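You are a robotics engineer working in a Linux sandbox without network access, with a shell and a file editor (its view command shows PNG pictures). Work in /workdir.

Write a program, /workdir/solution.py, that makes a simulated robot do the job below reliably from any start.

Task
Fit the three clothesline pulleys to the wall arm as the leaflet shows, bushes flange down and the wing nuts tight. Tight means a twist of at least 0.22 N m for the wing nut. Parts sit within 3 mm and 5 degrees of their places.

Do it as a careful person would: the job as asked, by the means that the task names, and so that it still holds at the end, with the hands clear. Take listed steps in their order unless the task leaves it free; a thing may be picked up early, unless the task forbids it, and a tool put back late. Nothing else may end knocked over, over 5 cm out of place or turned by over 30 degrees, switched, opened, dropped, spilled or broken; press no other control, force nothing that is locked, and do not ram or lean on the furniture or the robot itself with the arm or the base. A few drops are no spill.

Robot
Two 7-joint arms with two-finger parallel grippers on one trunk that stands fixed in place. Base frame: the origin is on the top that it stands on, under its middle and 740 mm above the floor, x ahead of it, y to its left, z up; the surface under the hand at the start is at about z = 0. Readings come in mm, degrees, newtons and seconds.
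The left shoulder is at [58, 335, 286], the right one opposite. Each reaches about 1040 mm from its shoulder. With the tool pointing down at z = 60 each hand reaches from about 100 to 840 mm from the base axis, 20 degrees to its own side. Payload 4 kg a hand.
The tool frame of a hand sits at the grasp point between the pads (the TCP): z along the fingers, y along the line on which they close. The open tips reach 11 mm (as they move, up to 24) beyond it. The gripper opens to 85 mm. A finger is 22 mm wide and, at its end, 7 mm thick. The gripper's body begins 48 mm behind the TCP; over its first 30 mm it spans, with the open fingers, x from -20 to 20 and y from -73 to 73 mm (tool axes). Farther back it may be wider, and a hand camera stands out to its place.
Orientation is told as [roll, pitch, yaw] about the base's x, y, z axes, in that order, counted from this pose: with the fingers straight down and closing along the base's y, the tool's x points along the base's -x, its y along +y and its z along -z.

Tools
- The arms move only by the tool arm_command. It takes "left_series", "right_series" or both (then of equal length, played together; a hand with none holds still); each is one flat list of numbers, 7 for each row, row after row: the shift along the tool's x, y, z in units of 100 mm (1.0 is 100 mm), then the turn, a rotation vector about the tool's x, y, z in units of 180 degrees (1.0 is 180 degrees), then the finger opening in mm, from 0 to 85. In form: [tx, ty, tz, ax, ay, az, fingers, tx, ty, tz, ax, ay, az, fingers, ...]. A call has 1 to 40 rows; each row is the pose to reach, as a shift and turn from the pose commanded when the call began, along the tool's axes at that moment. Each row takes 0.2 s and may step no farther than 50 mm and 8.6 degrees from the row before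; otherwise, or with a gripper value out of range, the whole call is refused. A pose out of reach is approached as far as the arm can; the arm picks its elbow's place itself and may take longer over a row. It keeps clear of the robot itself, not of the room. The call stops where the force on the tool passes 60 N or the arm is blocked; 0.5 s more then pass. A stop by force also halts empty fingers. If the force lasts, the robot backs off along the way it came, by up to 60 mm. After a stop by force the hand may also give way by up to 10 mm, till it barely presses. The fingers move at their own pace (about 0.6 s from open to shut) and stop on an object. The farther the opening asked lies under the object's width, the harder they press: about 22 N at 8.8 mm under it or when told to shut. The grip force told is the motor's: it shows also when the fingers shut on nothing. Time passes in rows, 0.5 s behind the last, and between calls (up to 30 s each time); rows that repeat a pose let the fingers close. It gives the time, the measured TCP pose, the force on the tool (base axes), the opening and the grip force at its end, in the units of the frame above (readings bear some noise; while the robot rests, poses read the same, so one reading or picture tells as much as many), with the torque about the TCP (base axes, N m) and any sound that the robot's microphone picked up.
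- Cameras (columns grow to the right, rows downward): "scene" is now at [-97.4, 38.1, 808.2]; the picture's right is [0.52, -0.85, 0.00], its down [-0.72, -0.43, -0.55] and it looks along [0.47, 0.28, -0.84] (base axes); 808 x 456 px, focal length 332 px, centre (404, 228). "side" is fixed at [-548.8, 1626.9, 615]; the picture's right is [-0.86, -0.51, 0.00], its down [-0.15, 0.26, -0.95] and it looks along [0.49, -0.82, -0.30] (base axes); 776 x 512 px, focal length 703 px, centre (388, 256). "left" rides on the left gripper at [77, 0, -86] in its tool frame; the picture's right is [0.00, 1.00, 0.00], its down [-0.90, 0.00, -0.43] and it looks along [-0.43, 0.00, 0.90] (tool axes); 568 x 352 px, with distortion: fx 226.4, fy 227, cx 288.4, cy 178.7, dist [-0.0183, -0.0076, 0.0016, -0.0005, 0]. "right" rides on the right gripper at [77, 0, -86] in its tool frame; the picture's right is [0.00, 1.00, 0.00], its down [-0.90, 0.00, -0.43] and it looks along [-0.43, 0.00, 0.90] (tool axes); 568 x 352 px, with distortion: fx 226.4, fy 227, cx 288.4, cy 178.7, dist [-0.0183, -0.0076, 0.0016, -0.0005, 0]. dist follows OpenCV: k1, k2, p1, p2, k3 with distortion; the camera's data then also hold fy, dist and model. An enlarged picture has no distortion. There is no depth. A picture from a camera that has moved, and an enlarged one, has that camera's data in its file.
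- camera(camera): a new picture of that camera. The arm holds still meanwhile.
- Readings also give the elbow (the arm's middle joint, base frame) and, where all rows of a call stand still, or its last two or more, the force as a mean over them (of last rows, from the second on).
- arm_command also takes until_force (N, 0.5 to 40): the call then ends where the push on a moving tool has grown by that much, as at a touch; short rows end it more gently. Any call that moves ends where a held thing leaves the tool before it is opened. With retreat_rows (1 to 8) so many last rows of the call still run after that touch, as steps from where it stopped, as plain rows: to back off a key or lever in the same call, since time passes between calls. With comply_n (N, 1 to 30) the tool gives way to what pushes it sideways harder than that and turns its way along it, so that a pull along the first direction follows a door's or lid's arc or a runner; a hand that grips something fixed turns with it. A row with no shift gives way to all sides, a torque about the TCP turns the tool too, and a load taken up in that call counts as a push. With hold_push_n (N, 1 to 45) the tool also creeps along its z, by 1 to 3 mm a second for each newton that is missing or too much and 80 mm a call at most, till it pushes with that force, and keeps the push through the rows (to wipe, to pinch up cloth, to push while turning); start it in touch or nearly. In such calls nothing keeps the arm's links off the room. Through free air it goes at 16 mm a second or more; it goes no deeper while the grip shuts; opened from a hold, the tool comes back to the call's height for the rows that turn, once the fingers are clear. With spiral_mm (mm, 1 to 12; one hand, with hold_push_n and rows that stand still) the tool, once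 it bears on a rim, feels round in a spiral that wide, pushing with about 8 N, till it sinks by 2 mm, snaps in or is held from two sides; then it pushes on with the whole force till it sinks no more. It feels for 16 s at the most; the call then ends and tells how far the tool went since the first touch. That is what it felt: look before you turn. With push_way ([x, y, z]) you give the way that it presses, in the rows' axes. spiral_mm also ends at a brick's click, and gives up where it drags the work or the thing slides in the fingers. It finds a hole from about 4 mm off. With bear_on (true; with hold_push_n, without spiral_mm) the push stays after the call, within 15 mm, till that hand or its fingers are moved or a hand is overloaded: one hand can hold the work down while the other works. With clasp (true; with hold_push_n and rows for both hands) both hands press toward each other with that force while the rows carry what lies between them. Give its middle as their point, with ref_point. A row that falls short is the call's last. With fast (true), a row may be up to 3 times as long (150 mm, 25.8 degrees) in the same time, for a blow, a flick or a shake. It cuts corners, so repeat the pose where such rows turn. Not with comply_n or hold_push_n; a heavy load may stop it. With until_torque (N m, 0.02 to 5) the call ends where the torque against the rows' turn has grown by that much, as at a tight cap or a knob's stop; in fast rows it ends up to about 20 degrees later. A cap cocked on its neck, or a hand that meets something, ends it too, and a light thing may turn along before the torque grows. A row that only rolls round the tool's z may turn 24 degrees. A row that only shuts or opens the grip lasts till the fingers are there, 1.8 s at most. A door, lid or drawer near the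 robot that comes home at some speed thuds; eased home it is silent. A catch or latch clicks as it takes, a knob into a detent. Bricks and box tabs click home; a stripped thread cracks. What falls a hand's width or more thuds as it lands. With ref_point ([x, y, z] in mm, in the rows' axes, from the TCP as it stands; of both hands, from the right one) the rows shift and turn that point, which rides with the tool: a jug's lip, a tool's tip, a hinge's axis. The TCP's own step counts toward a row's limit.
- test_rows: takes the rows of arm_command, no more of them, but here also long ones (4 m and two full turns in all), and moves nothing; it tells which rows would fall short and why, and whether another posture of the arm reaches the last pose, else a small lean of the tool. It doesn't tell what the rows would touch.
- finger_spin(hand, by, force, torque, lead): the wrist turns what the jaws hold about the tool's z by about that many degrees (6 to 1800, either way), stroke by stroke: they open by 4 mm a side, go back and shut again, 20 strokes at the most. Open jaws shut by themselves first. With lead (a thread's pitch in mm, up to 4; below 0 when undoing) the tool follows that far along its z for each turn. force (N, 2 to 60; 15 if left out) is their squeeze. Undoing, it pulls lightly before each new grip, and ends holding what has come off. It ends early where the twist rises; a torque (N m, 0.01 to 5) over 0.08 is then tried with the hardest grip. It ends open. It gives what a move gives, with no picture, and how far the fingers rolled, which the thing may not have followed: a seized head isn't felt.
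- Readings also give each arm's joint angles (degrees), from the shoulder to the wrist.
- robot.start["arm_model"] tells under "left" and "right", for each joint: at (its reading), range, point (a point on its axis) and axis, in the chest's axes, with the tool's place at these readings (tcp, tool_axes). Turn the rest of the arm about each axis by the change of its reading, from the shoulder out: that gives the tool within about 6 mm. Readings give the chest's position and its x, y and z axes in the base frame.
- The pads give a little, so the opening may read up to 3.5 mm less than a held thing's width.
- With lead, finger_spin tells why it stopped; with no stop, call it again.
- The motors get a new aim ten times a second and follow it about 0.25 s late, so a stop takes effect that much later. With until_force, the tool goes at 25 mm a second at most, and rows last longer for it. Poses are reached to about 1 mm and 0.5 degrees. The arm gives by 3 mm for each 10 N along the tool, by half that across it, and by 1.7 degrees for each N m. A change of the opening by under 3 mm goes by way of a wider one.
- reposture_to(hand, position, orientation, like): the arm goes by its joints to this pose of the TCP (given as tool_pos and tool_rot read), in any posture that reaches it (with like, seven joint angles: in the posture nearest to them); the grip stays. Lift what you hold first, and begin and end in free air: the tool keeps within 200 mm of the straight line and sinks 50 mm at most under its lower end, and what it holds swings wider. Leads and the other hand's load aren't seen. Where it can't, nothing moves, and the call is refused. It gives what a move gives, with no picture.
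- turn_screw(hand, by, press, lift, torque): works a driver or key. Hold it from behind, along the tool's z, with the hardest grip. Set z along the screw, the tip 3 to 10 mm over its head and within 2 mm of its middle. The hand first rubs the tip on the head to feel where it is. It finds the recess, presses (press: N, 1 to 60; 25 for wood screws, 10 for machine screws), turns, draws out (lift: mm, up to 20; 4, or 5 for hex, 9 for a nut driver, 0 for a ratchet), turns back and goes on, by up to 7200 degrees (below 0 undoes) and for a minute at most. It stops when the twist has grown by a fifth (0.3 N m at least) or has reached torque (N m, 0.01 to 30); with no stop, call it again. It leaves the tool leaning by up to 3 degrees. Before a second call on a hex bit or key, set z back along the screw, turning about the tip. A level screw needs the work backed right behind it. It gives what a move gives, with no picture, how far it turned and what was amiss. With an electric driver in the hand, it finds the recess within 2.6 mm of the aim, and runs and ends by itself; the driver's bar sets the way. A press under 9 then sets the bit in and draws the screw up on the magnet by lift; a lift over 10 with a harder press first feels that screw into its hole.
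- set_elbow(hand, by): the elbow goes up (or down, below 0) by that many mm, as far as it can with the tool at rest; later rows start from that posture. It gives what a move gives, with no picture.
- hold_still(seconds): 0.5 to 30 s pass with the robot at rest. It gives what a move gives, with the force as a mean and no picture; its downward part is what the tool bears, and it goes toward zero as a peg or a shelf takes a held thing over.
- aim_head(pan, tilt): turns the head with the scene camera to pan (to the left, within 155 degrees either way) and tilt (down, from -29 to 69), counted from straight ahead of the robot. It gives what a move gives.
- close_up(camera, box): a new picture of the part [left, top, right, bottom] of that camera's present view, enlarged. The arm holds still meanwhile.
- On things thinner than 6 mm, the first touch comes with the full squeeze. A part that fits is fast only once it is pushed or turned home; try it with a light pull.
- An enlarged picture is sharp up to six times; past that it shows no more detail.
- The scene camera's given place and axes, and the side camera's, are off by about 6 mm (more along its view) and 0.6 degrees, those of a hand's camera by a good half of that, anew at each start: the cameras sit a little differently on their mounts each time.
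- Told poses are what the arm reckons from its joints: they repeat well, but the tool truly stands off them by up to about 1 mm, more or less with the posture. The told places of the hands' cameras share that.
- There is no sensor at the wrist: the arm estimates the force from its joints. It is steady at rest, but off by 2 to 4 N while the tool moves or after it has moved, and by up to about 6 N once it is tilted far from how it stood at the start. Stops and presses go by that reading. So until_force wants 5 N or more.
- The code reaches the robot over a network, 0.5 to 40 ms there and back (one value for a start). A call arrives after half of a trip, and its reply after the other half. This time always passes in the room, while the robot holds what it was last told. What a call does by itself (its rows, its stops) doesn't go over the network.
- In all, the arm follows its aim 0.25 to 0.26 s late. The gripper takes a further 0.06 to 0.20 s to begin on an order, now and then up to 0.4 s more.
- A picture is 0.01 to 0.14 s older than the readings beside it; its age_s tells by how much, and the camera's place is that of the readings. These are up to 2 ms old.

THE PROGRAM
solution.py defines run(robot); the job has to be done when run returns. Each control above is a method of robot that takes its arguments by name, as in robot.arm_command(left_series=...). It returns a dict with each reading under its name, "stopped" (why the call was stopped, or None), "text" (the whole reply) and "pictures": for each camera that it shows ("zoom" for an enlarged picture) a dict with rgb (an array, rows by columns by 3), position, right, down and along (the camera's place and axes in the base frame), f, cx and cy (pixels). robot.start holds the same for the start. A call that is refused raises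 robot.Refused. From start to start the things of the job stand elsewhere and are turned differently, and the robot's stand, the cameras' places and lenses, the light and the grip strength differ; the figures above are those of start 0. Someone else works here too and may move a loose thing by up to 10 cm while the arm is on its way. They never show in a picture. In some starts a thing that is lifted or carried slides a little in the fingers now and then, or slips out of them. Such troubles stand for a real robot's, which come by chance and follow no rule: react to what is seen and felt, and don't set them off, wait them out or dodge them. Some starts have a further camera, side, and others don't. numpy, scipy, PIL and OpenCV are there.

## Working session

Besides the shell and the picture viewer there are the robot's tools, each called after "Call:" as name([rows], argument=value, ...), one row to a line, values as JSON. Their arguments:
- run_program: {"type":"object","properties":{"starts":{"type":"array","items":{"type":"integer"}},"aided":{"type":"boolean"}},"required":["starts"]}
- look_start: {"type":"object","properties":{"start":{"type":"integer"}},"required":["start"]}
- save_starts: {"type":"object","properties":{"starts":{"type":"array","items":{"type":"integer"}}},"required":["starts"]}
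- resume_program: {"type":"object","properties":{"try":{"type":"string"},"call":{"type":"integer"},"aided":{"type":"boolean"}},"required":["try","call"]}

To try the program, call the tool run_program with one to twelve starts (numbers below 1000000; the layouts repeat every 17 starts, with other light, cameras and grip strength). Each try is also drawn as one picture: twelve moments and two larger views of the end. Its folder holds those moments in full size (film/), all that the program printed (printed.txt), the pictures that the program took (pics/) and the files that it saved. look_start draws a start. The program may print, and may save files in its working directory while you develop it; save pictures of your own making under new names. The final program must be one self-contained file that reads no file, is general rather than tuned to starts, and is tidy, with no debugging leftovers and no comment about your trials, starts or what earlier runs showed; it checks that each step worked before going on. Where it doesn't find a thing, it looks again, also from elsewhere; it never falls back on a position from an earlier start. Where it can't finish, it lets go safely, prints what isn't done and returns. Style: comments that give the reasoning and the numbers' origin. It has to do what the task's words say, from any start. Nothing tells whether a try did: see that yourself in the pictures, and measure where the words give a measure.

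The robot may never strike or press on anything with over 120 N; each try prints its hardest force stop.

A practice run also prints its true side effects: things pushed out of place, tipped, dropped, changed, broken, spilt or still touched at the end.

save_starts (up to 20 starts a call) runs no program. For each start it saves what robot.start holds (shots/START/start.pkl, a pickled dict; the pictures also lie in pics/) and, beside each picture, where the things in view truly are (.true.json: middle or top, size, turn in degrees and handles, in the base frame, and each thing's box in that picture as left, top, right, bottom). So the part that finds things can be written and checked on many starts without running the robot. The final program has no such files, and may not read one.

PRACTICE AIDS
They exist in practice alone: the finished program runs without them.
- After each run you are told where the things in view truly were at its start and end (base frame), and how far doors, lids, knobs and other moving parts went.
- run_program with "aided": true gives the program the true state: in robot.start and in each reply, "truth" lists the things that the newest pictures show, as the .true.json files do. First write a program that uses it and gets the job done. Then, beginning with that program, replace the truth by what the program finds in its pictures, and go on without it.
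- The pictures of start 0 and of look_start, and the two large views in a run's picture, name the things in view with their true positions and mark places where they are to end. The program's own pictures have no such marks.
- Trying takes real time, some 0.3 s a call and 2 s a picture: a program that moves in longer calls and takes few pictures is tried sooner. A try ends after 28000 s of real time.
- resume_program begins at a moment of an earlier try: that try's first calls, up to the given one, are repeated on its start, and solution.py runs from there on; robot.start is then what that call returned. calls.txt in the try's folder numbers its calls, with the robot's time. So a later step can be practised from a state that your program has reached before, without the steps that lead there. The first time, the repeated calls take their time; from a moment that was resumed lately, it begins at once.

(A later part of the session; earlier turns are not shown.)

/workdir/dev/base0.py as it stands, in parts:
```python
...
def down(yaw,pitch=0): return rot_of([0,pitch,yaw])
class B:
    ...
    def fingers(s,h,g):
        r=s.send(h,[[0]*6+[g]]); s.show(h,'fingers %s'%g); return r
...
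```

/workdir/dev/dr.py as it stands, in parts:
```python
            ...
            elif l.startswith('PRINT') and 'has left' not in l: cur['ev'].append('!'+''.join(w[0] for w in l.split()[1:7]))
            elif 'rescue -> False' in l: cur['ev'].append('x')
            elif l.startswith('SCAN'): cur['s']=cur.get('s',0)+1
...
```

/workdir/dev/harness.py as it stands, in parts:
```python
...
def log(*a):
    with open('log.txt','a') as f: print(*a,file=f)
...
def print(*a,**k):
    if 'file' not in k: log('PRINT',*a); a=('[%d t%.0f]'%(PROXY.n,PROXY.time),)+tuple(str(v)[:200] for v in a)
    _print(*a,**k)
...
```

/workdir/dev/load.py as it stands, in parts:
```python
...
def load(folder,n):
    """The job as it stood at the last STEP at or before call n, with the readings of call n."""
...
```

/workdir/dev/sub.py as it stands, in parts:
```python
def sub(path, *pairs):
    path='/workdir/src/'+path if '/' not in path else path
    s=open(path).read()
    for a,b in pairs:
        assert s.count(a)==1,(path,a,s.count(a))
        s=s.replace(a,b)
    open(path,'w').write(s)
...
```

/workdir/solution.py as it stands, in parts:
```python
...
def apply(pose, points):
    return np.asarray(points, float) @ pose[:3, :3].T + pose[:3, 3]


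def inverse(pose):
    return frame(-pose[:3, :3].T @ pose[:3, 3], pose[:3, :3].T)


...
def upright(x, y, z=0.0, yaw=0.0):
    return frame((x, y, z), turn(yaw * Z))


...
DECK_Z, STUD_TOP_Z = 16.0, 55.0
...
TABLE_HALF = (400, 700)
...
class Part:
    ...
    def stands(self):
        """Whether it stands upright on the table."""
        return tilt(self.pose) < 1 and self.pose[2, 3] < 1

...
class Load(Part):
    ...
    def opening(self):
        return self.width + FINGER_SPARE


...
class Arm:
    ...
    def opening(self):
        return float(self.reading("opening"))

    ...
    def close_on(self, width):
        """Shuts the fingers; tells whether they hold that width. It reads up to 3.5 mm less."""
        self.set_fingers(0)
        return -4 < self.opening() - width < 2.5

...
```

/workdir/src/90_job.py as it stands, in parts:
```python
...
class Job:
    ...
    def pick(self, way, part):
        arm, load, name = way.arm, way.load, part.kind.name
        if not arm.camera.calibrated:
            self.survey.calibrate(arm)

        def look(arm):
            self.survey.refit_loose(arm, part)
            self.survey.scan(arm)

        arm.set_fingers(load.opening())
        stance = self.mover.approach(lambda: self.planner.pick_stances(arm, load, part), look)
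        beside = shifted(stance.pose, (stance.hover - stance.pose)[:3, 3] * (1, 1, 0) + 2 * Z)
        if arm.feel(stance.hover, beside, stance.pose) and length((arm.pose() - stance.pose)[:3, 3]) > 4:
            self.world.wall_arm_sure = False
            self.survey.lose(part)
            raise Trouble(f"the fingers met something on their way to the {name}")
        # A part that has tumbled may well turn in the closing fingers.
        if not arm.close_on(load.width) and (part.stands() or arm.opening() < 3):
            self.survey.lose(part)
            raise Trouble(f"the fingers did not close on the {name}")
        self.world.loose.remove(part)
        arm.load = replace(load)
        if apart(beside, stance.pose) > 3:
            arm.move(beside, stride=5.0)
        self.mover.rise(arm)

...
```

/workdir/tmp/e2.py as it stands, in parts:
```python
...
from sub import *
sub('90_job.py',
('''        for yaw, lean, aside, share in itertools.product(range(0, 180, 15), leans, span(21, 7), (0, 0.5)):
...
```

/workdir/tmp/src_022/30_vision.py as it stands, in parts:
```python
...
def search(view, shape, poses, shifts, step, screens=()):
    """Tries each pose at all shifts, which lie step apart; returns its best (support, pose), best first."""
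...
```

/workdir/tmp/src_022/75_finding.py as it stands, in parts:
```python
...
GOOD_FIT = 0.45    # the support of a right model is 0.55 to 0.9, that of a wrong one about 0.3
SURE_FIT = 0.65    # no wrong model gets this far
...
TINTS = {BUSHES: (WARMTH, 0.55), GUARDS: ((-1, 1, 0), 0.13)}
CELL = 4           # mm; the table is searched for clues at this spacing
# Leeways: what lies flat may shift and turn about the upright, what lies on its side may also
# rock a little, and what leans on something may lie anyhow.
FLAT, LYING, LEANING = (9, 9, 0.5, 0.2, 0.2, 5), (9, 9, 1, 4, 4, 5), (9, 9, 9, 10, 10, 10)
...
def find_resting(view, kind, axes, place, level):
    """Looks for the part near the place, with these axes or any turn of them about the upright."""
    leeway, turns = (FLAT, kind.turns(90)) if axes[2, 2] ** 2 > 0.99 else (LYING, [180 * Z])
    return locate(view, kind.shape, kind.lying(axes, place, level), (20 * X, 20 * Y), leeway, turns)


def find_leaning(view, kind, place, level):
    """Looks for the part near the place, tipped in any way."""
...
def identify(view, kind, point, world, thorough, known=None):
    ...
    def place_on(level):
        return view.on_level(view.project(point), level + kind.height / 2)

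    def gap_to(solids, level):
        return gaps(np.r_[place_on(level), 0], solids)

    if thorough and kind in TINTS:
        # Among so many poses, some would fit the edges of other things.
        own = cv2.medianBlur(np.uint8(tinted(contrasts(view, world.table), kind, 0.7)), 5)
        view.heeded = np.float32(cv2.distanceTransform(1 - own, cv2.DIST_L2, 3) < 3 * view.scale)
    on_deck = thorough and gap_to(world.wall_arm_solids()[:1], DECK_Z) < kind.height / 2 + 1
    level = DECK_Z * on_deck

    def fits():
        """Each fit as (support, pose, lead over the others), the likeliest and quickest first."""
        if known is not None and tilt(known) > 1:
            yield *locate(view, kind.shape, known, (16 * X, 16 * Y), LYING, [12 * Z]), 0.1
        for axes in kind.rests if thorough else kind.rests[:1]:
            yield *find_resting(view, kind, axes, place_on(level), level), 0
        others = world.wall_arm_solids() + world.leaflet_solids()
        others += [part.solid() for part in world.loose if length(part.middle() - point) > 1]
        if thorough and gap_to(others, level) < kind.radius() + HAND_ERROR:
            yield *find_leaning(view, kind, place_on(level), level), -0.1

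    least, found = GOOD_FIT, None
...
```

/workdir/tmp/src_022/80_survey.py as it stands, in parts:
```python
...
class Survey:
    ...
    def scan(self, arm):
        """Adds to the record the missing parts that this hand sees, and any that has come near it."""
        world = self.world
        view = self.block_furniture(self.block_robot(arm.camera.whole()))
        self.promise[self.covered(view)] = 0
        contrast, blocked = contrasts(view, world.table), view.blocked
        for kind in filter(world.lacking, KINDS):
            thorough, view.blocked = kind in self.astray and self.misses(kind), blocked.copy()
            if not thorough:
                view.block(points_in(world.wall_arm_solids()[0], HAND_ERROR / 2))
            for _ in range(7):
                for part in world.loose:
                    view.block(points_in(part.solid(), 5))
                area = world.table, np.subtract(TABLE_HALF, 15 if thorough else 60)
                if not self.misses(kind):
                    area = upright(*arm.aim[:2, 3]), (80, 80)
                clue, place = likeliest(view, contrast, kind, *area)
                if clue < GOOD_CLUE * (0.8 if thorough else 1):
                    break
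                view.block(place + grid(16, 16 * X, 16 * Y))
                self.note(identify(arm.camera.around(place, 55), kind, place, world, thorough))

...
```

Call:
run_program(starts=[0,3,4,6,16,19], aided=true)

```text
start 0: the program ran to its end; ended at 1156 s after 609 calls; force stops 0; side effects: none; picture: runs/031_start0/film.png
truly, at the start (base frame, mm): wall arm middle [347.0, 150.0, 40.0], turned -85.0 degrees; flanged bush middle [230.0, 282.0, 12.0], turned 63.0 degrees; pulley sheave middle [348.0, 453.0, 9.0], turned -9.0 degrees; line guard middle [187.0, -103.0, 18.0], turned 0.0 degrees; flanged bush middle [142.0, 301.0, 12.0], turned 128.0 degrees; pulley sheave middle [193.0, 619.0, 9.0], turned 165.0 degrees; line guard middle [596.0, -91.0, 18.0], turned -62.0 degrees; flanged bush middle [507.0, 620.0, 12.0], turned 145.0 degrees; pulley sheave middle [386.0, 561.0, 9.0], turned -45.0 degrees; line guard middle [273.0, -241.0, 18.0], turned 129.0 degrees; wing nut middle [195.0, -216.0, 11.0], turned 161.0 degrees; wing nut middle [457.0, -3.0, 11.0], turned 179.0 degrees; wing nut middle [418.0, -70.0, 11.0], turned -129.0 degrees; leaflet middle [616.0, 226.0, 133.0], turned -91.0 degrees
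truly, at the end (base frame, mm): wall arm middle [348.0, 150.0, 40.0], turned -85.0 degrees; flanged bush middle [359.0, 23.0, 28.0], turned -9.0 degrees; pulley sheave middle [359.0, 23.0, 28.0], turned -21.0 degrees; line guard middle [350.0, 128.0, 27.0], turned -85.0 degrees; flanged bush middle [340.0, 232.0, 28.0], turned 102.0 degrees; pulley sheave middle [341.0, 232.0, 28.0], turned 7.0 degrees; line guard middle [341.0, 232.0, 27.0], turned 95.0 degrees; flanged bush middle [350.0, 128.0, 28.0], turned 180.0 degrees; pulley sheave middle [350.0, 128.0, 28.0], turned -133.0 degrees; line guard middle [359.0, 24.0, 27.0], turned 95.0 degrees; wing nut middle [341.0, 232.0, 63.0], turned -100.0 degrees; wing nut middle [350.0, 128.0, 63.0], turned -160.0 degrees; wing nut middle [359.0, 23.0, 63.0], turned 170.0 degrees
solution.py:2374: UserWarning: Gimbal lock detected. Setting third angle to zero since it is not possible to uniquely determine all angles.
  if owner: log(name.upper(),*[short(v) for v in a[1:]])
[608 t1156] All three pulleys are fitted and tight.
[608 t1156] end real 1549 cpu 131

start 3: the program ran to its end; ended at 1637 s after 639 calls; force stops 0; side effects: none; picture: runs/031_start3/film.png
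truly, at the start (base frame, mm): wall arm middle [228.0, 127.0, 40.0], turned -5.0 degrees; flanged bush middle [466.0, 221.0, 12.0], turned 86.0 degrees; pulley sheave middle [251.0, 316.0, 9.0], turned -50.0 degrees; line guard middle [274.0, -337.0, 18.0], turned -145.0 degrees; flanged bush middle [405.0, 452.0, 12.0], turned -73.0 degrees; pulley sheave middle [338.0, 10.0, 9.0], turned 155.0 degrees; line guard middle [464.0, 93.0, 18.0], turned 82.0 degrees; flanged bush middle [323.0, 292.0, 12.0], turned 108.0 degrees; pulley sheave middle [382.0, 383.0, 9.0], turned 129.0 degrees; line guard middle [417.0, -107.0, 18.0], turned 81.0 degrees; wing nut middle [279.0, -176.0, 11.0], turned 19.0 degrees; wing nut middle [216.0, -89.0, 11.0], turned -39.0 degrees; wing nut middle [413.0, 4.0, 11.0], turned 128.0 degrees; leaflet middle [620.0, 108.0, 133.0], turned -90.0 degrees
truly, at the end (base frame, mm): wall arm middle [229.0, 125.0, 40.0], turned -4.0 degrees; flanged bush middle [147.0, 131.0, 28.0], turned 84.0 degrees; pulley sheave middle [147.0, 131.0, 28.0], turned 19.0 degrees; line guard middle [252.0, 123.0, 27.0], turned 176.0 degrees; flanged bush middle [357.0, 116.0, 28.0], turned -28.0 degrees; pulley sheave middle [252.0, 123.0, 28.0], turned 91.0 degrees; line guard middle [356.0, 116.0, 27.0], turned -3.0 degrees; flanged bush middle [251.0, 123.0, 28.0], turned 42.0 degrees; pulley sheave middle [357.0, 115.0, 28.0], turned -40.0 degrees; line guard middle [146.0, 131.0, 27.0], turned 176.0 degrees; wing nut middle [98.0, -309.0, 11.0], turned -104.0 degrees; wing nut middle [147.0, 131.0, 63.0], turned 161.0 degrees; wing nut middle [251.0, 123.0, 63.0], turned 41.0 degrees
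solution.py:2374: UserWarning: Gimbal lock detected. Setting third angle to zero since it is not possible to uniquely determine all angles.
  if owner: log(name.upper(),*[short(v) for v in a[1:]])
[638 t1607] Not done: wing nut on stud 3, tightening stud 3.
[638 t1607] end real 2532 cpu 808

start 4: the program ran to its end; ended at 2002 s after 782 calls; force stops 0; side effects: none; picture: runs/031_start4/film.png
truly, at the start (base frame, mm): wall arm middle [330.0, 335.0, 40.0], turned 131.0 degrees; flanged bush middle [606.0, 276.0, 12.0], turned 176.0 degrees; pulley sheave middle [439.0, 519.0, 9.0], turned -153.0 degrees; line guard middle [30.0, 118.0, 18.0], turned 13.0 degrees; flanged bush middle [255.0, 87.0, 12.0], turned 173.0 degrees; pulley sheave middle [370.0, 136.0, 9.0], turned 42.0 degrees; line guard middle [139.0, 178.0, 18.0], turned 143.0 degrees; flanged bush middle [505.0, 319.0, 12.0], turned -49.0 degrees; pulley sheave middle [654.0, 219.0, 9.0], turned 46.0 degrees; line guard middle [507.0, 132.0, 18.0], turned 142.0 degrees; wing nut middle [-74.0, -143.0, 11.0], turned 10.0 degrees; wing nut middle [42.0, -210.0, 11.0], turned -5.0 degrees; wing nut middle [213.0, 124.0, 11.0], turned -12.0 degrees; leaflet middle [508.0, -84.0, 133.0], turned -135.0 degrees
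truly, at the end (base frame, mm): wall arm middle [331.0, 334.0, 40.0], turned 131.0 degrees; flanged bush middle [385.0, 272.0, 28.0], turned -160.0 degrees; pulley sheave middle [248.0, 431.0, 28.0], turned 56.0 degrees; line guard middle [317.0, 351.0, 27.0], turned -49.0 degrees; flanged bush middle [247.0, 431.0, 28.0], turned 155.0 degrees; pulley sheave middle [385.0, 272.0, 28.0], turned 68.0 degrees; line guard middle [385.0, 272.0, 27.0], turned 131.0 degrees; flanged bush middle [316.0, 351.0, 28.0], turned -81.0 degrees; pulley sheave middle [316.0, 351.0, 28.0], turned 12.0 degrees; line guard middle [247.0, 431.0, 27.0], turned 130.0 degrees; wing nut middle [85.0, 302.0, 7.0], turned 76.0 degrees; wing nut middle [385.0, 272.0, 63.0], turned 12.0 degrees; wing nut middle [52.0, -24.0, 11.0], turned 135.0 degrees; leaflet middle [508.0, -84.0, 133.0], turned -135.0 degrees
[780 t2002] Not done: wing nut on stud 2, wing nut on stud 3, tightening stud 2, tightening stud 3.
[780 t2002] end real 3465 cpu 1028

start 6: the program ran to its end; ended at 1254 s after 643 calls; force stops 0; side effects: none; picture: runs/031_start6/film.png
truly, at the start (base frame, mm): wall arm middle [381.0, 145.0, 40.0], turned -87.0 degrees; flanged bush middle [396.0, 451.0, 12.0], turned -22.0 degrees; pulley sheave middle [478.0, 455.0, 9.0], turned 42.0 degrees; line guard middle [165.0, -76.0, 18.0], turned 145.0 degrees; flanged bush middle [198.0, 406.0, 12.0], turned 50.0 degrees; pulley sheave middle [263.0, 262.0, 9.0], turned -83.0 degrees; line guard middle [183.0, -231.0, 18.0], turned -136.0 degrees; flanged bush middle [255.0, 433.0, 12.0], turned 134.0 degrees; pulley sheave middle [315.0, 568.0, 9.0], turned 33.0 degrees; line guard middle [420.0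, -103.0, 18.0], turned 110.0 degrees; wing nut middle [244.0, 31.0, 11.0], turned -27.0 degrees; wing nut middle [403.0, -286.0, 11.0], turned -62.0 degrees; wing nut middle [427.0, -217.0, 11.0], turned -18.0 degrees; leaflet middle [587.0, 166.0, 133.0], turned -84.0 degrees
truly, at the end (base frame, mm): wall arm middle [381.0, 145.0, 40.0], turned -87.0 degrees; flanged bush middle [377.0, 228.0, 28.0], turned 88.0 degrees; pulley sheave middle [377.0, 228.0, 28.0], turned 72.0 degrees; line guard middle [377.0, 228.0, 27.0], turned -87.0 degrees; flanged bush middle [388.0, 18.0, 28.0], turned 67.0 degrees; pulley sheave middle [384.0, 122.0, 28.0], turned -150.0 degrees; line guard middle [383.0, 123.0, 27.0], turned -86.0 degrees; flanged bush middle [383.0, 122.0, 28.0], turned 99.0 degrees; pulley sheave middle [388.0, 18.0, 28.0], turned 28.0 degrees; line guard middle [389.0, 19.0, 27.0], turned 93.0 degrees; wing nut middle [383.0, 123.0, 63.0], turned 18.0 degrees; wing nut middle [388.0, 18.0, 63.0], turned 3.0 degrees; wing nut middle [377.0, 228.0, 63.0], turned -102.0 degrees
solution.py:2374: UserWarning: Gimbal lock detected. Setting third angle to zero since it is not possible to uniquely determine all angles.
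  if owner: log(name.upper(),*[short(v) for v in a[1:]])
[642 t1254] All three pulleys are fitted and tight.
[642 t1254] end real 1578 cpu 154

start 16: the program ran to its end; ended at 1627 s after 747 calls; force stops 0; side effects: none; picture: runs/031_start16/film.png
truly, at the start (base frame, mm): wall arm middle [337.0, 263.0, 40.0], turned -178.0 degrees; flanged bush middle [430.0, 546.0, 12.0], turned -52.0 degrees; pulley sheave middle [285.0, 567.0, 9.0], turned -135.0 degrees; line guard middle [107.0, 157.0, 18.0], turned 60.0 degrees; flanged bush middle [167.0, 652.0, 12.0], turned 45.0 degrees; pulley sheave middle [435.0, 423.0, 9.0], turned -161.0 degrees; line guard middle [408.0, 75.0, 18.0], turned -100.0 degrees; flanged bush middle [365.0, 466.0, 12.0], turned 115.0 degrees; pulley sheave middle [228.0, 434.0, 9.0], turned 36.0 degrees; line guard middle [310.0, -132.0, 18.0], turned 128.0 degrees; wing nut middle [212.0, -36.0, 11.0], turned 35.0 degrees; wing nut middle [118.0, 248.0, 11.0], turned 28.0 degrees; wing nut middle [278.0, 66.0, 11.0], turned 46.0 degrees; leaflet middle [622.0, 241.0, 133.0], turned -90.0 degrees
truly, at the end (base frame, mm): wall arm middle [336.0, 263.0, 40.0], turned -178.0 degrees; flanged bush middle [209.0, 260.0, 28.0], turned 113.0 degrees; pulley sheave middle [314.0, 263.0, 28.0], turned -152.0 degrees; line guard middle [209.0, 259.0, 27.0], turned -178.0 degrees; flanged bush middle [314.0, 263.0, 28.0], turned 31.0 degrees; pulley sheave middle [419.0, 266.0, 28.0], turned 95.0 degrees; line guard middle [314.0, 262.0, 27.0], turned 1.0 degrees; flanged bush middle [419.0, 265.0, 28.0], turned 101.0 degrees; pulley sheave middle [209.0, 260.0, 28.0], turned 127.0 degrees; line guard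 middle [420.0, 266.0, 27.0], turned 1.0 degrees; wing nut middle [205.0, 179.0, 8.0], turned -6.0 degrees; wing nut middle [98.0, 282.0, 11.0], turned 32.0 degrees; wing nut middle [419.0, 265.0, 63.0], turned 16.0 degrees
solution.py:2374: UserWarning: Gimbal lock detected. Setting third angle to zero since it is not possible to uniquely determine all angles.
  if owner: log(name.upper(),*[short(v) for v in a[1:]])
[743 t1627] Not done: wing nut on stud 2, wing nut on stud 3, tightening stud 2, tightening stud 3.
[743 t1627] end real 2415 cpu 450

start 19: the program ran to its end; ended at 818 s after 395 calls; force stops 0; side effects: none; picture: runs/031_start19/film.png
truly, at the start (base frame, mm): wall arm middle [304.0, 167.0, 40.0], turned -89.0 degrees; flanged bush middle [430.0, 160.0, 12.0], turned 42.0 degrees; pulley sheave middle [314.0, 416.0, 9.0], turned 18.0 degrees; line guard middle [121.0, 99.0, 18.0], turned -26.0 degrees; flanged bush middle [183.0, 79.0, 12.0], turned -165.0 degrees; pulley sheave middle [156.0, 234.0, 9.0], turned -90.0 degrees; line guard middle [355.0, -46.0, 18.0], turned 3.0 degrees; flanged bush middle [558.0, 401.0, 12.0], turned 33.0 degrees; pulley sheave middle [186.0, 472.0, 9.0], turned -159.0 degrees; line guard middle [244.0, -133.0, 18.0], turned -107.0 degrees; wing nut middle [378.0, -254.0, 11.0], turned 152.0 degrees; wing nut middle [409.0, 104.0, 11.0], turned 141.0 degrees; wing nut middle [421.0, -12.0, 11.0], turned -22.0 degrees; leaflet middle [586.0, 149.0, 133.0], turned -87.0 degrees
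truly, at the end (base frame, mm): wall arm middle [304.0, 167.0, 40.0], turned -89.0 degrees; flanged bush middle [305.0, 144.0, 28.0], turned 27.0 degrees; pulley sheave middle [314.0, 416.0, 9.0], turned 18.0 degrees; line guard middle [121.0, 99.0, 18.0], turned -26.0 degrees; flanged bush middle [48.0, 357.0, 12.0], turned -114.0 degrees; pulley sheave middle [156.0, 234.0, 9.0], turned -90.0 degrees; line guard middle [355.0, -46.0, 18.0], turned 3.0 degrees; flanged bush middle [303.0, 250.0, 28.0], turned -44.0 degrees; pulley sheave middle [186.0, 472.0, 9.0], turned -159.0 degrees; line guard middle [244.0, -133.0, 18.0], turned -107.0 degrees; wing nut middle [378.0, -254.0, 11.0], turned 152.0 degrees; wing nut middle [409.0, 104.0, 11.0], turned 141.0 degrees; wing nut middle [421.0, -12.0, 11.0], turned -22.0 degrees
[395 t818] Not done: bush on stud 3, sheave on stud 1, sheave on stud 2, sheave on stud 3, guard on stud 1, guard on stud 2, guard on stud 3, wing nut on stud 1, wing nut on stud 2, wing nut on stud 3, tightenin
[395 t818] end real 1114 cpu 253
```

```bash
cd /workdir; cp tmp/final_021.py solution.py; for s in 0 6 3 4 16 19; do echo "== $s"; grep -E "^(INJECT|PRINT|RESCUE|MOUNT|PUT_DOWN)|rescue -> False" runs/031_start$s/log.txt | sed -E 's/^PRINT /!/; s/the (left|right) hand//; s/^MOUNT.*/M/; s/^PUT_DOWN.*/P/; s/ +/ /g; s/wing //g; s/INJECT/\nINJ/; s/RESCUE/R/; s/\. / /g;s/!the [a-z]+ has left//; s/rescue -> //' | cut -c1-62 | tr '\n' '|' | sed 's/||*/|/g; s/|INJ/\nINJ/g' | cut -c1-520; echo; done
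```

```text
== 0

INJ bush [ 60 330.] b 40 R 72 lean 44| |M|M|R bush[109 365 0 0.] tilt 0|!the fingers did not close on the bush|M
INJ sheave [ 60 330.] b 101 R 84 lean 52| |M|M|P|M
INJ guard [0 0.] b -34 R 82 lean 37| |R guard[111 -75 36 161.] tilt 180|P|!no posture with a free way to it reaches the place|P|R guard[220 0 36 -19.] tilt 180|P|R guard[188 100 14 0.] tilt 90|P|M|M
INJ guard [ 60 330.] b -68 R 64 lean 44| |R guard[110 221 36 151.] tilt 180|P|R guard[202 150 14 0.] tilt 90|P|M
INJ nut [ 60 330.] b -74 R 81 lean 46| |M
INJ nut [ 60 330.] b 79 R 63 lean 52| |P|M|P|M|!All three pulleys are fitted and tight.|!end real 1549 cpu 131|

== 6
 
INJ bush [0 0.] b -29 R 76 lean 53| |R bush[ 56 -30 12 -28.] tilt 102|P|M| |M|M
INJ sheave [ 60 330.] b -97 R 77 lean 28| |!the fingers did not close on the sheave|M| |M|R sheave[ 56 279 0 -1.] tilt 0|P|M
INJ guard [ 60 330.] b -70 R 84 lean 33| |R guard[ 89 239 14 -46.] tilt 90|P| |R guard[318 156 36 179.] tilt 180|P|R guard[222 160 14 0.] tilt 90|P|M|M
INJ guard [ 60 330.] b 32 R 85 lean 42| |R guard[121 373 14 30.] tilt 90|P|M
INJ nut [ 60 330.] b -93 R 85 lean 21| |M
INJ nut [ 60 330.] b -33 R 77 lean 48| |P|M|P|M|!All three pulleys are fitted and tight.|!end real 1578 cpu 154|

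== 3

INJ bush [0 0.] b -29 R 81 lean 54| |R bush[630 797 24 180.] tilt 180|!the bush is no longer there|R bush[ 61 -38 12 -34.] tilt 102|P|M|M|M
INJ sheave [ 60 -330.] b 62 R 71 lean 33| |M|M|P|M
INJ guard [ 60 330.] b 58 R 78 lean 46| |R guard[167 504 14 64.] tilt 90|P|R guard[290 282 14 0.] tilt 90|P|M|M|R guard[463 88 0 82.] tilt 0|P
INJ guard [ 60 330.] b -56 R 83 lean 40| |R guard[104 278 14 -60.] tilt 89|P|M
INJ nut [ 60 -330.] b 2 R 66 lean 40| |R nut[ 730 -153 7 89.] tilt 48| False 2.9s|M|R nut[ 730 -153 7 89.] tilt 48| False 2.9s
INJ nut [ 60 -330.] b 37 R 70 lean 54| |R nut[ 730 -153 7 89.] tilt 48| False 3.2s|R nut[ 117 -333 0 2.] tilt 0|!no posture with a free way to it reaches the place|R nut[ 730 -153 7 89.] tilt 48| False 2.9s|R nut[ 119 -329 0 3.] tilt 0| False 3.3s|R nut[ 107 -291 0 71.] tilt 0|!the fingers did not close on the nut|R nut[ 730 -153 7 89.] tilt 48| False 3.7s|R nut[ 119 -329 0 3.] tilt 0|P|R nut[ 730 -153 7 89.] tilt 48| False 3.6s|M|R nut[ 730 -153 7 89.] tilt 48| False 3.5s|!no nut can be brought to a stud|R nut[ 63

== 4

INJ bush [0 0.] b -2 R 84 lean 40| |M|M|R bush[66 1 0 -3.] tilt 0|!no posture with a free way to it reaches the place|R bush[63 -2 0 -2.] tilt 0| False 5.6s|!no bush can be brought to a stud|R bush[66 -1 0 -2.] tilt 0|P|R bush[221 216 12 -90.] tilt 103|P|M
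INJ sheave [ 60 330.] b -47 R 83 lean 41| |M|M|P|M
INJ guard [ 60 -330.] b 78 R 64 lean 43| |R guard[ 66 -270 15 -110.] tilt 91|P|R guard[207 34 14 25.] tilt 91|P|!the place is not where it is seen from afar|P|R guard[292 188 14 52.] tilt 90|!no posture with a free way to it reaches the place|R guard[293 189 15 -90.] tilt 91|P|!the fingers did not close on the guard|M|R guard[219 275 0 -45.] tilt 0|P|M
INJ guard [0 0.] b -114 R 75 lean 22| |R guard[ -29 -57 14 -113.] tilt 88|P|M
INJ nut [0 0.] b -26 R 83 lean 41| |!no posture with a free way to it reaches the place|!no posture with a free way to it reaches the place|M
INJ nut [ 60 330.] b -38 R 73 lean 42| |R nut[ 55 -31 0 -27.] tilt 0|!the fingers did not close on the nut|!Not done: nut on stud 2, nut on stud 3, tightening stud 2, ti|!end real 3465 cpu 1028|

== 16

INJ bush [ 60 330.] b 26 R 70 lean 46| |R bush[114 383 12 34.] tilt 102| |M| |M|M|R bush[103 381 0 0.] tilt 0|P|R bush[290 348 12 -90.] tilt 103|P|M
INJ sheave [ 60 330.] b 77 R 83 lean 42| |M|M|P|M
INJ guard [ 60 330.] b -92 R 78 lean 28| |R guard[ 59 258 14 -92.] tilt 90|P|R guard[291 178 14 -92.] tilt 90|P|M|M
INJ guard [0 0.] b 33 R 82 lean 50| |R guard[160 96 15 25.] tilt 91|P|R guard[172 110 14 0.] tilt 90|P| |R guard[ 142 196 16 -130.] tilt 92|!the fingers did not close on the guard|R guard[ 146 189 32 -120.] tilt 90|!no posture with a free way to it reaches the place|R guard[ 110 190 15 -119.] tilt 90|P|R guard[122 160 14 0.] tilt 90|P|M
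INJ nut [ 60 330.] b -59 R 81 lean 47| |M|!no posture with a free way to it reaches the place|R nut[ 96 259 9 142.] tilt 99|P|R nut[182 167 9 142.] tilt 99|P
INJ nut [ 60 330.] b -58 R 81 lean 49| |R nut[101 265 11 125.] tilt 103|P|!no posture with a free way to it reaches the place|R nut[185 164 9 60.] tilt 99|!the fingers did not close on the nut|!Not done: nut on stud 2, nut on stud 3, tightening stud 2, ti|!end real 2415 cpu 450|

== 19

INJ bush [ 60 330.] b 112 R 69 lean 50| |M|M|R bush[ 39 372 0 0.] tilt 0| False 3.3s|!no bush can be brought to a stud|R bush[ 40 373 0 4.] tilt 0| False 3.1s|!no bush can be brought to a stud|R bush[ 41 376 0 -3.] tilt 0| False 3.7s|!no bush can be brought to a stud|R bush[ 41 376 0 2.] tilt 0| False 4.0s|!no bush can be brought to a stud|R bush[ -65 -544 24 180.] tilt 180|!no posture with a free way to it reaches the place|R bush[ -65 -544 24 180.] tilt 180|!the bush is no longer there|R bush[ 43 377 0 4.] tilt 0
```

```bash
cd /workdir && cat > dev/t45.py <<'EOF'
import re,glob,sys
import numpy as np
rows=[]
for f in sorted(glob.glob('runs/031_*/log.txt')+glob.glob('runs/02[089]_*/log.txt')+glob.glob('runs/01[6-9]_*/log.txt')):
    L=open(f).read().split('\n'); loc=[]; ctx=''
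    for i,l in enumerate(L):
        if l.startswith('  clue'): loc=[]; ctx='scan'
        elif l.startswith('  locate'): loc.append(l)
        elif l.startswith('  find_leaning'): loc.append(l)
        elif l.startswith('  identify'):
            m=re.match(r'  identify -> ([a-z ]+)\[(.*?)\] tilt (\d+)',l)
            if m and ctx=='scan' and loc:
                xy=np.array([float(v) for v in re.findall(r'-?\d+\.?',m[2])][:2])
                sup=max(float(re.search(r'(\d\.\d\d)',x)[1]) for x in loc)
                d=[np.hypot(*(np.array(eval(t))-xy)) for x in loc for t in re.findall(r'true (\[.*?\])',x)]
                rows.append((min(d,default=999),sup,m[1],int(m[3]),xy,f.split('/')[1],len(loc)))
            loc=[]; ctx=''
bad=[r for r in rows if r[0]>45]; good=[r for r in rows if r[0]<=45]
print(len(good),len(bad))
for k in ('bush','sheave','guard','wing nut'):
    for up in (1,0):
        g=np.array([r[1] for r in good if r[2]==k and (r[3]==0)==up]); b=[r for r in bad if r[2]==k and (r[3]==0)==up]
        if len(g): print(k,'up' if up else 'lying',len(g),np.percentile(g,[0,5,15,50]).round(2),'BAD',' '.join('%.2f%s'%(r[1],r[4].astype(int)) for r in b[:14]))
EOF
python3 dev/t45.py; grep -B14 "did not close on the bush" runs/031_start0/log.txt | grep -E "locate|arm_co" | cut -c1-170; grep -B14 "did not close on the sheave" runs/031_start6/log.txt | grep -E "locate|arm_co" | cut -c1-170
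```

```text
963 39
bush up 185 [0.57 0.75 0.81 0.84] BAD 
bush lying 29 [0.47 0.5  0.56 0.68] BAD 0.52[ -65 -544] 0.49[630 797]
sheave up 208 [0.61 0.77 0.82 0.86] BAD 
sheave lying 7 [0.62 0.62 0.63 0.68] BAD 0.60[-125 -349] 0.48[-123 -346] 0.59[-114  295] 0.52[-127 -338] 0.52[-126 -336] 0.61[-130 -352]
guard up 198 [0.51 0.61 0.66 0.71] BAD 
guard lying 58 [0.47 0.51 0.55 0.64] BAD 
wing nut up 223 [0.48 0.61 0.65 0.7 ] BAD 
wing nut lying 55 [0.45 0.46 0.48 0.58] BAD 0.63[-118  397] 0.59[315 176] 0.58[ 77 782] 0.55[259 250] 0.61[ 86 790] 0.56[ 71 797] 0.57[ 74 788] 0.57[256 270] 0.56[211 164] 0.58[ 52 812] 0.56[205 175] 0.58[ 61 791] 0.56[204 174] 0.56[218 179]
  locate flanged bush 0.80 [109.4 365.4  -0.3   0.    0.1  -3. ] moved [ 0.8  0.6 -0.3] true [110.0, 365.0] z0.0 yaw 167.0 tilt 0 0.1s
   122 t199 arm_co l 29 {'until_force': 9.0} [126.4, 374.7, 29.7] [0.1, -48.0, -152.8] F [1.3, -2.0, 1.3] T 0.09 op 28.9 q [ -4  56  34 133 -26  51  37]  {"left joints al
   123 t200 arm_co l 1  [126.6, 374.2, 29.6] [0.0, -48.0, -153.1] F [2.2, -1.8, 1.4] T 0.08 op 0.0 q [ -4  56  34 133 -26  51  37]  {"left joints allow a turn about the t
   201 t376 arm_co l 1  [240.1, 544.8, 379.9] [0.2, 0.1, -130.1] F [0.6, 2.4, 0.4] T 0.09 op 62.1 q [-48  -5   3  98   0  87   0]  {"left joints allow a turn about the to
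  locate pulley sheave 0.89 [315.6 568.9   0.1  -0.1   0.1   3.1] moved [-1.4 -3.4  0.1] true [315.0, 568.0] z0.0 yaw 33.0 tilt 0 0.1s
   206 t386 arm_co l 20 {'until_force': 9.0} [315.6, 568.3, 22.4] [-0.2, 0.1, -177.1] F [-0.8, 2.4, 1.0] T 0.02 op 62.1 q [-43  36   0 125  -1  19  41]  {"left joints all
   207 t387 arm_co l 1  [316.0, 569.8, 23.5] [-0.1, 0.1, -176.7] F [0.5, 2.1, 3.6] T 0.05 op 0.0 q [-43  35   0 125  -1  20  41]  {"left joints allow a turn about the too
```

```bash
cd /workdir && for s in 3 4 16 19; do echo == $s; grep -B12 "did not close on the \(wing\|bush\)" runs/031_start$s/log.txt | grep -E "locate|arm_co" | sed 's/F \[.*op/op/; s/q \[.*//' | cut -c1-150 | tail -9; done; echo; for s in 3 4 16 19; do echo $s $(grep -E "^  (find_leaning|travel|make_room|best_shift|pairing|rescue|identify) ->" runs/031_start$s/log.txt | awk '{t[$1]+=$NF; n[$1]++} END{for(k in t) printf "%s %d/%.0fs ",k,n[k],t[k]}'); done
```

```text
== 3
  locate wing nut 0.59 [ 107.7 -290.9   -0.3   -0.    -0.1   71. ] moved [ 0.3 -0.  -0.3] true [106.0, -290.0] z0.0 yaw 161.0 tilt 0 0.6s
  locate wing nut 0.26 [ 122.3 -293.1   12.8 -177.5   58.2  123.3] moved [24.1 -2.2  0.4] true [106.0, -290.0] z0.0 yaw 161.0 tilt 0 1.0s
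  locate wing nut 0.30 [  99.3 -304.2    9.7  139.6   69.2 -164.4] moved [  2.5 -13.3   0.2] true [106.0, -290.0] z0.0 yaw 161.0 tilt 0 1.0s
  locate wing nut 0.23 [ 121.4 -306.2    9.8 -131.7   79.4   17.4] moved [ 24.5 -15.3   0.3] true [118.0, -328.0] z0.0 yaw 93.0 tilt 0 1.0s
  locate wing nut 0.22 [ 126.  -286.5    7.1   44.5    0.6  -60.3] moved [26.7  4.4 -0.1] true [106.0, -290.0] z0.0 yaw 161.0 tilt 0 1.0s
   559 t1259 arm_co l 29 {'until_force': 9.0} [120.1, -274.5, 26.2] [0.0, -34.9, -120.2] op 49.3 
   560 t1260 arm_co l 1  [120.2, -274.5, 26.5] [0.0, -35.0, -120.2] op 4.0 
== 4
  locate wing nut 0.15 [ 68.5 156.3  -0.   -0.   -0.   29.6] moved [-9.3 23.3 -0. ] true [85.0, 302.0] z-7.0 yaw 76.0 tilt 119 0.9s
  locate wing nut 0.13 [  82.   146.5   12.5 -177.5   59.4   30.1] moved [13.4 13.5  0.1] true [85.0, 302.0] z-7.0 yaw 76.0 tilt 119 1.3s
  locate wing nut 0.15 [ 70.2 157.8   9.3 140.4  75.4  29.9] moved [ 3.  24.9 -0.2] true [85.0, 302.0] z-7.0 yaw 76.0 tilt 119 1.2s
  locate wing nut 0.15 [  78.7  152.1    9.1 -138.    78.6   62.3] moved [11.4 19.1 -0.3] true [85.0, 302.0] z-7.0 yaw 76.0 tilt 119 1.2s
  locate wing nut 0.17 [ 73.1 145.1   7.4  49.6   0.3 -89.2] moved [ 3.3 12.1  0.2] true [85.0, 302.0] z-7.0 yaw 76.0 tilt 119 1.2s
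   775 t1994 arm_co l 28 {'until_force': 9.0} [71.0, -42.3, 24.2] [-0.1, -49.9, 135.0] op 52.7 
   776 t1995 arm_co l 1  [71.0, -42.4, 24.8] [-0.1, -49.9, 135.0] op 4.0 
== 16
  locate wing nut 0.68 [ 183.7  163.     7.7 -132.    76.5  109.5] moved [-1.6 -1.2 -1.7] true [180.0, 154.0] z-8.0 yaw -28.0 tilt 99 0.3s
   738 t1615 arm_co r 20 {'until_force': 9.0} [173.9, 145.2, 25.9] [0.0, 32.7, -119.2] op 55.1 
   739 t1617 arm_co r 1  [173.8, 144.4, 26.2] [-0.1, 32.8, -119.2] op 0.0 
== 19
  locate flanged bush 0.18 [-73.7 372.   -0.1   0.    0.    0. ] moved [-14.1  11.3  -0.1] true [39.0, 375.0] z0.0 yaw -28.0 tilt 0 0.1s
  locate wing nut 0.19 [-71.7 402.4   0.    0.   -0.   50.9] moved [-12.3   3.2   0. ] true [409.0, 104.0] z0.0 yaw 141.0 tilt 0 0.6s
   330 t650 arm_co l 34 {'until_force': 9.0} [29.3, 398.5, 25.4] [-0.1, -50.0, -65.9] op 28.3 
   331 t651 arm_co l 1  [29.2, 398.5, 25.4] [-0.1, -50.0, -65.9] op 0.0 

3 travel 71/5s rescue 15/48s identify 82/650s make_room 8/5s find_leaning 11/453s pairing 18/13s
4 travel 89/19s rescue 7/25s identify 143/835s make_room 22/8s find_leaning 10/443s pairing 20/18s
16 travel 88/2s rescue 10/33s identify 93/313s make_room 15/1s find_leaning 3/107s pairing 20/19s
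19 travel 63/23s rescue 4/14s identify 96/62s make_room 7/22s pairing 3/10s
```

```bash
cd /workdir && cat > tmp/e3.py <<'EOF'
import sys; sys.path.insert(0,'dev')
from sub import *
sub('75_finding.py',
('''    level = DECK_Z * on_deck

''','''    level = DECK_Z * on_deck
    # The table's rim bears out some tumbled shapes fairly well, so there they have to fit surely.
    at_rim = np.any(np.abs(apply(inverse(world.table), point)[:2]) > np.subtract(TABLE_HALF, RIM))
    tumbled_lead = (GOOD_FIT - SURE_FIT) * at_rim

'''),
('''            yield *find_resting(view, kind, axes, place_on(level), level), 0
''','''            yield *find_resting(view, kind, axes, place_on(level), level), tumbled_lead * (axes is not kind.rests[0])
'''),
('''            yield *find_leaning(view, kind, place_on(level), level), -0.1
''','''            yield *find_leaning(view, kind, place_on(level), level), tumbled_lead - 0.1
'''),
('''CELL = 4           # mm; the table is searched for clues at this spacing
''','''CELL = 4           # mm; the table is searched for clues at this spacing
RIM = 60           # so far inside the table's edge as the head has found it, its true edge may lie
'''))
sub('80_survey.py',('15 if thorough else 60','15 if thorough else RIM'))
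sub('90_job.py',
('''        # A part that has tumbled may well turn in the closing fingers.
        if not arm.close_on(load.width) and (part.stands() or arm.opening() < 3):
''','''        # A part that lies awkwardly may well turn in the closing fingers; it is only to be put down.
        if not arm.close_on(load.width) and (way.rest is None or arm.opening() < 3):
'''))
EOF
python3 tmp/e3.py; awk 'length>120{print FILENAME": "FNR}' src/*.py; cat src/*.py > solution.py; python3 - <<'EOF'
import re,glob,sys
import numpy as np
exec(open('/workdir/solution.py').read())
src=open('/workdir/dev/t45.py').read().split("print(len(good)")[0]; exec(src)
for r in bad:
    t=open('/workdir/runs/%s/log.txt'%r[5]).read(); m=re.findall(r'find_table -> \(\S+, \[(.*?)\]',t)[-1]; v=[float(x) for x in m.split()]
    T=upright(v[0],v[1],0,v[5]); d=(np.array(TABLE_HALF)-abs(apply(inverse(T),np.r_[r[4],0])[:2])).min()
    if d<150: print(r[2],r[3],r[1],r[4],'inside %.0f'%d,end='; ')
EOF
```

```text
wing nut 90 0.63 [-118.  397.] inside 2; wing nut 90 0.58 [ 77. 782.] inside 18; wing nut 43 0.61 [ 86. 790.] inside 10; wing nut 90 0.56 [ 71. 797.] inside 3; wing nut 90 0.57 [ 74. 788.] inside 12; wing nut 90 0.58 [ 52. 812.] inside -12; wing nut 90 0.58 [ 61. 791.] inside 9; wing nut 147 0.57 [375. 791.] inside 9; wing nut 90 0.56 [ 56. 803.] inside -3; wing nut 90 0.55 [ 54. 827.] inside -27; wing nut 79 0.6 [ 51. 798.] inside 2; sheave 90 0.6 [-125. -349.] inside -5; sheave 90 0.48 [-123. -346.] inside -3; sheave 90 0.59 [-114.  295.] inside 6; sheave 90 0.52 [-127. -338.] inside -7; sheave 90 0.52 [-126. -336.] inside -6; sheave 90 0.61 [-130. -352.] inside -10; wing nut 40 0.51 [142. 892.] inside 28; wing nut 91 0.58 [ 85. 898.] inside 22; wing nut 39 0.54 [133. 893.] inside 27; wing nut 47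 0.48 [ 627. -542.] inside 18; wing nut 48 0.49 [ 268. -543.] inside 17; wing nut 99 0.48 [ 250. -551.] inside 9; wing nut 90 0.55 [ 73. 165.] inside 133; wing nut 49 0.53 [ 651. -591.] inside 9; wing nut 41 0.5 [577. 786.] inside 14; wing nut 40 0.49 [635. 774.] inside 4; bush 180 0.52 [ -65. -544.] inside -5; bush 180 0.49 [630. 797.] inside 3; wing nut 48 0.49 [ 730. -153.] inside 10; wing nut 44 0.54 [ 632. -589.] inside 11; 
```

```bash
cd /workdir && cat src/*.py | cmp - solution.py && echo same && wc -l solution.py && python -c "import ast;ast.parse(open('solution.py').read());print('ok')"
```

```text
same
2317 solution.py
ok
```

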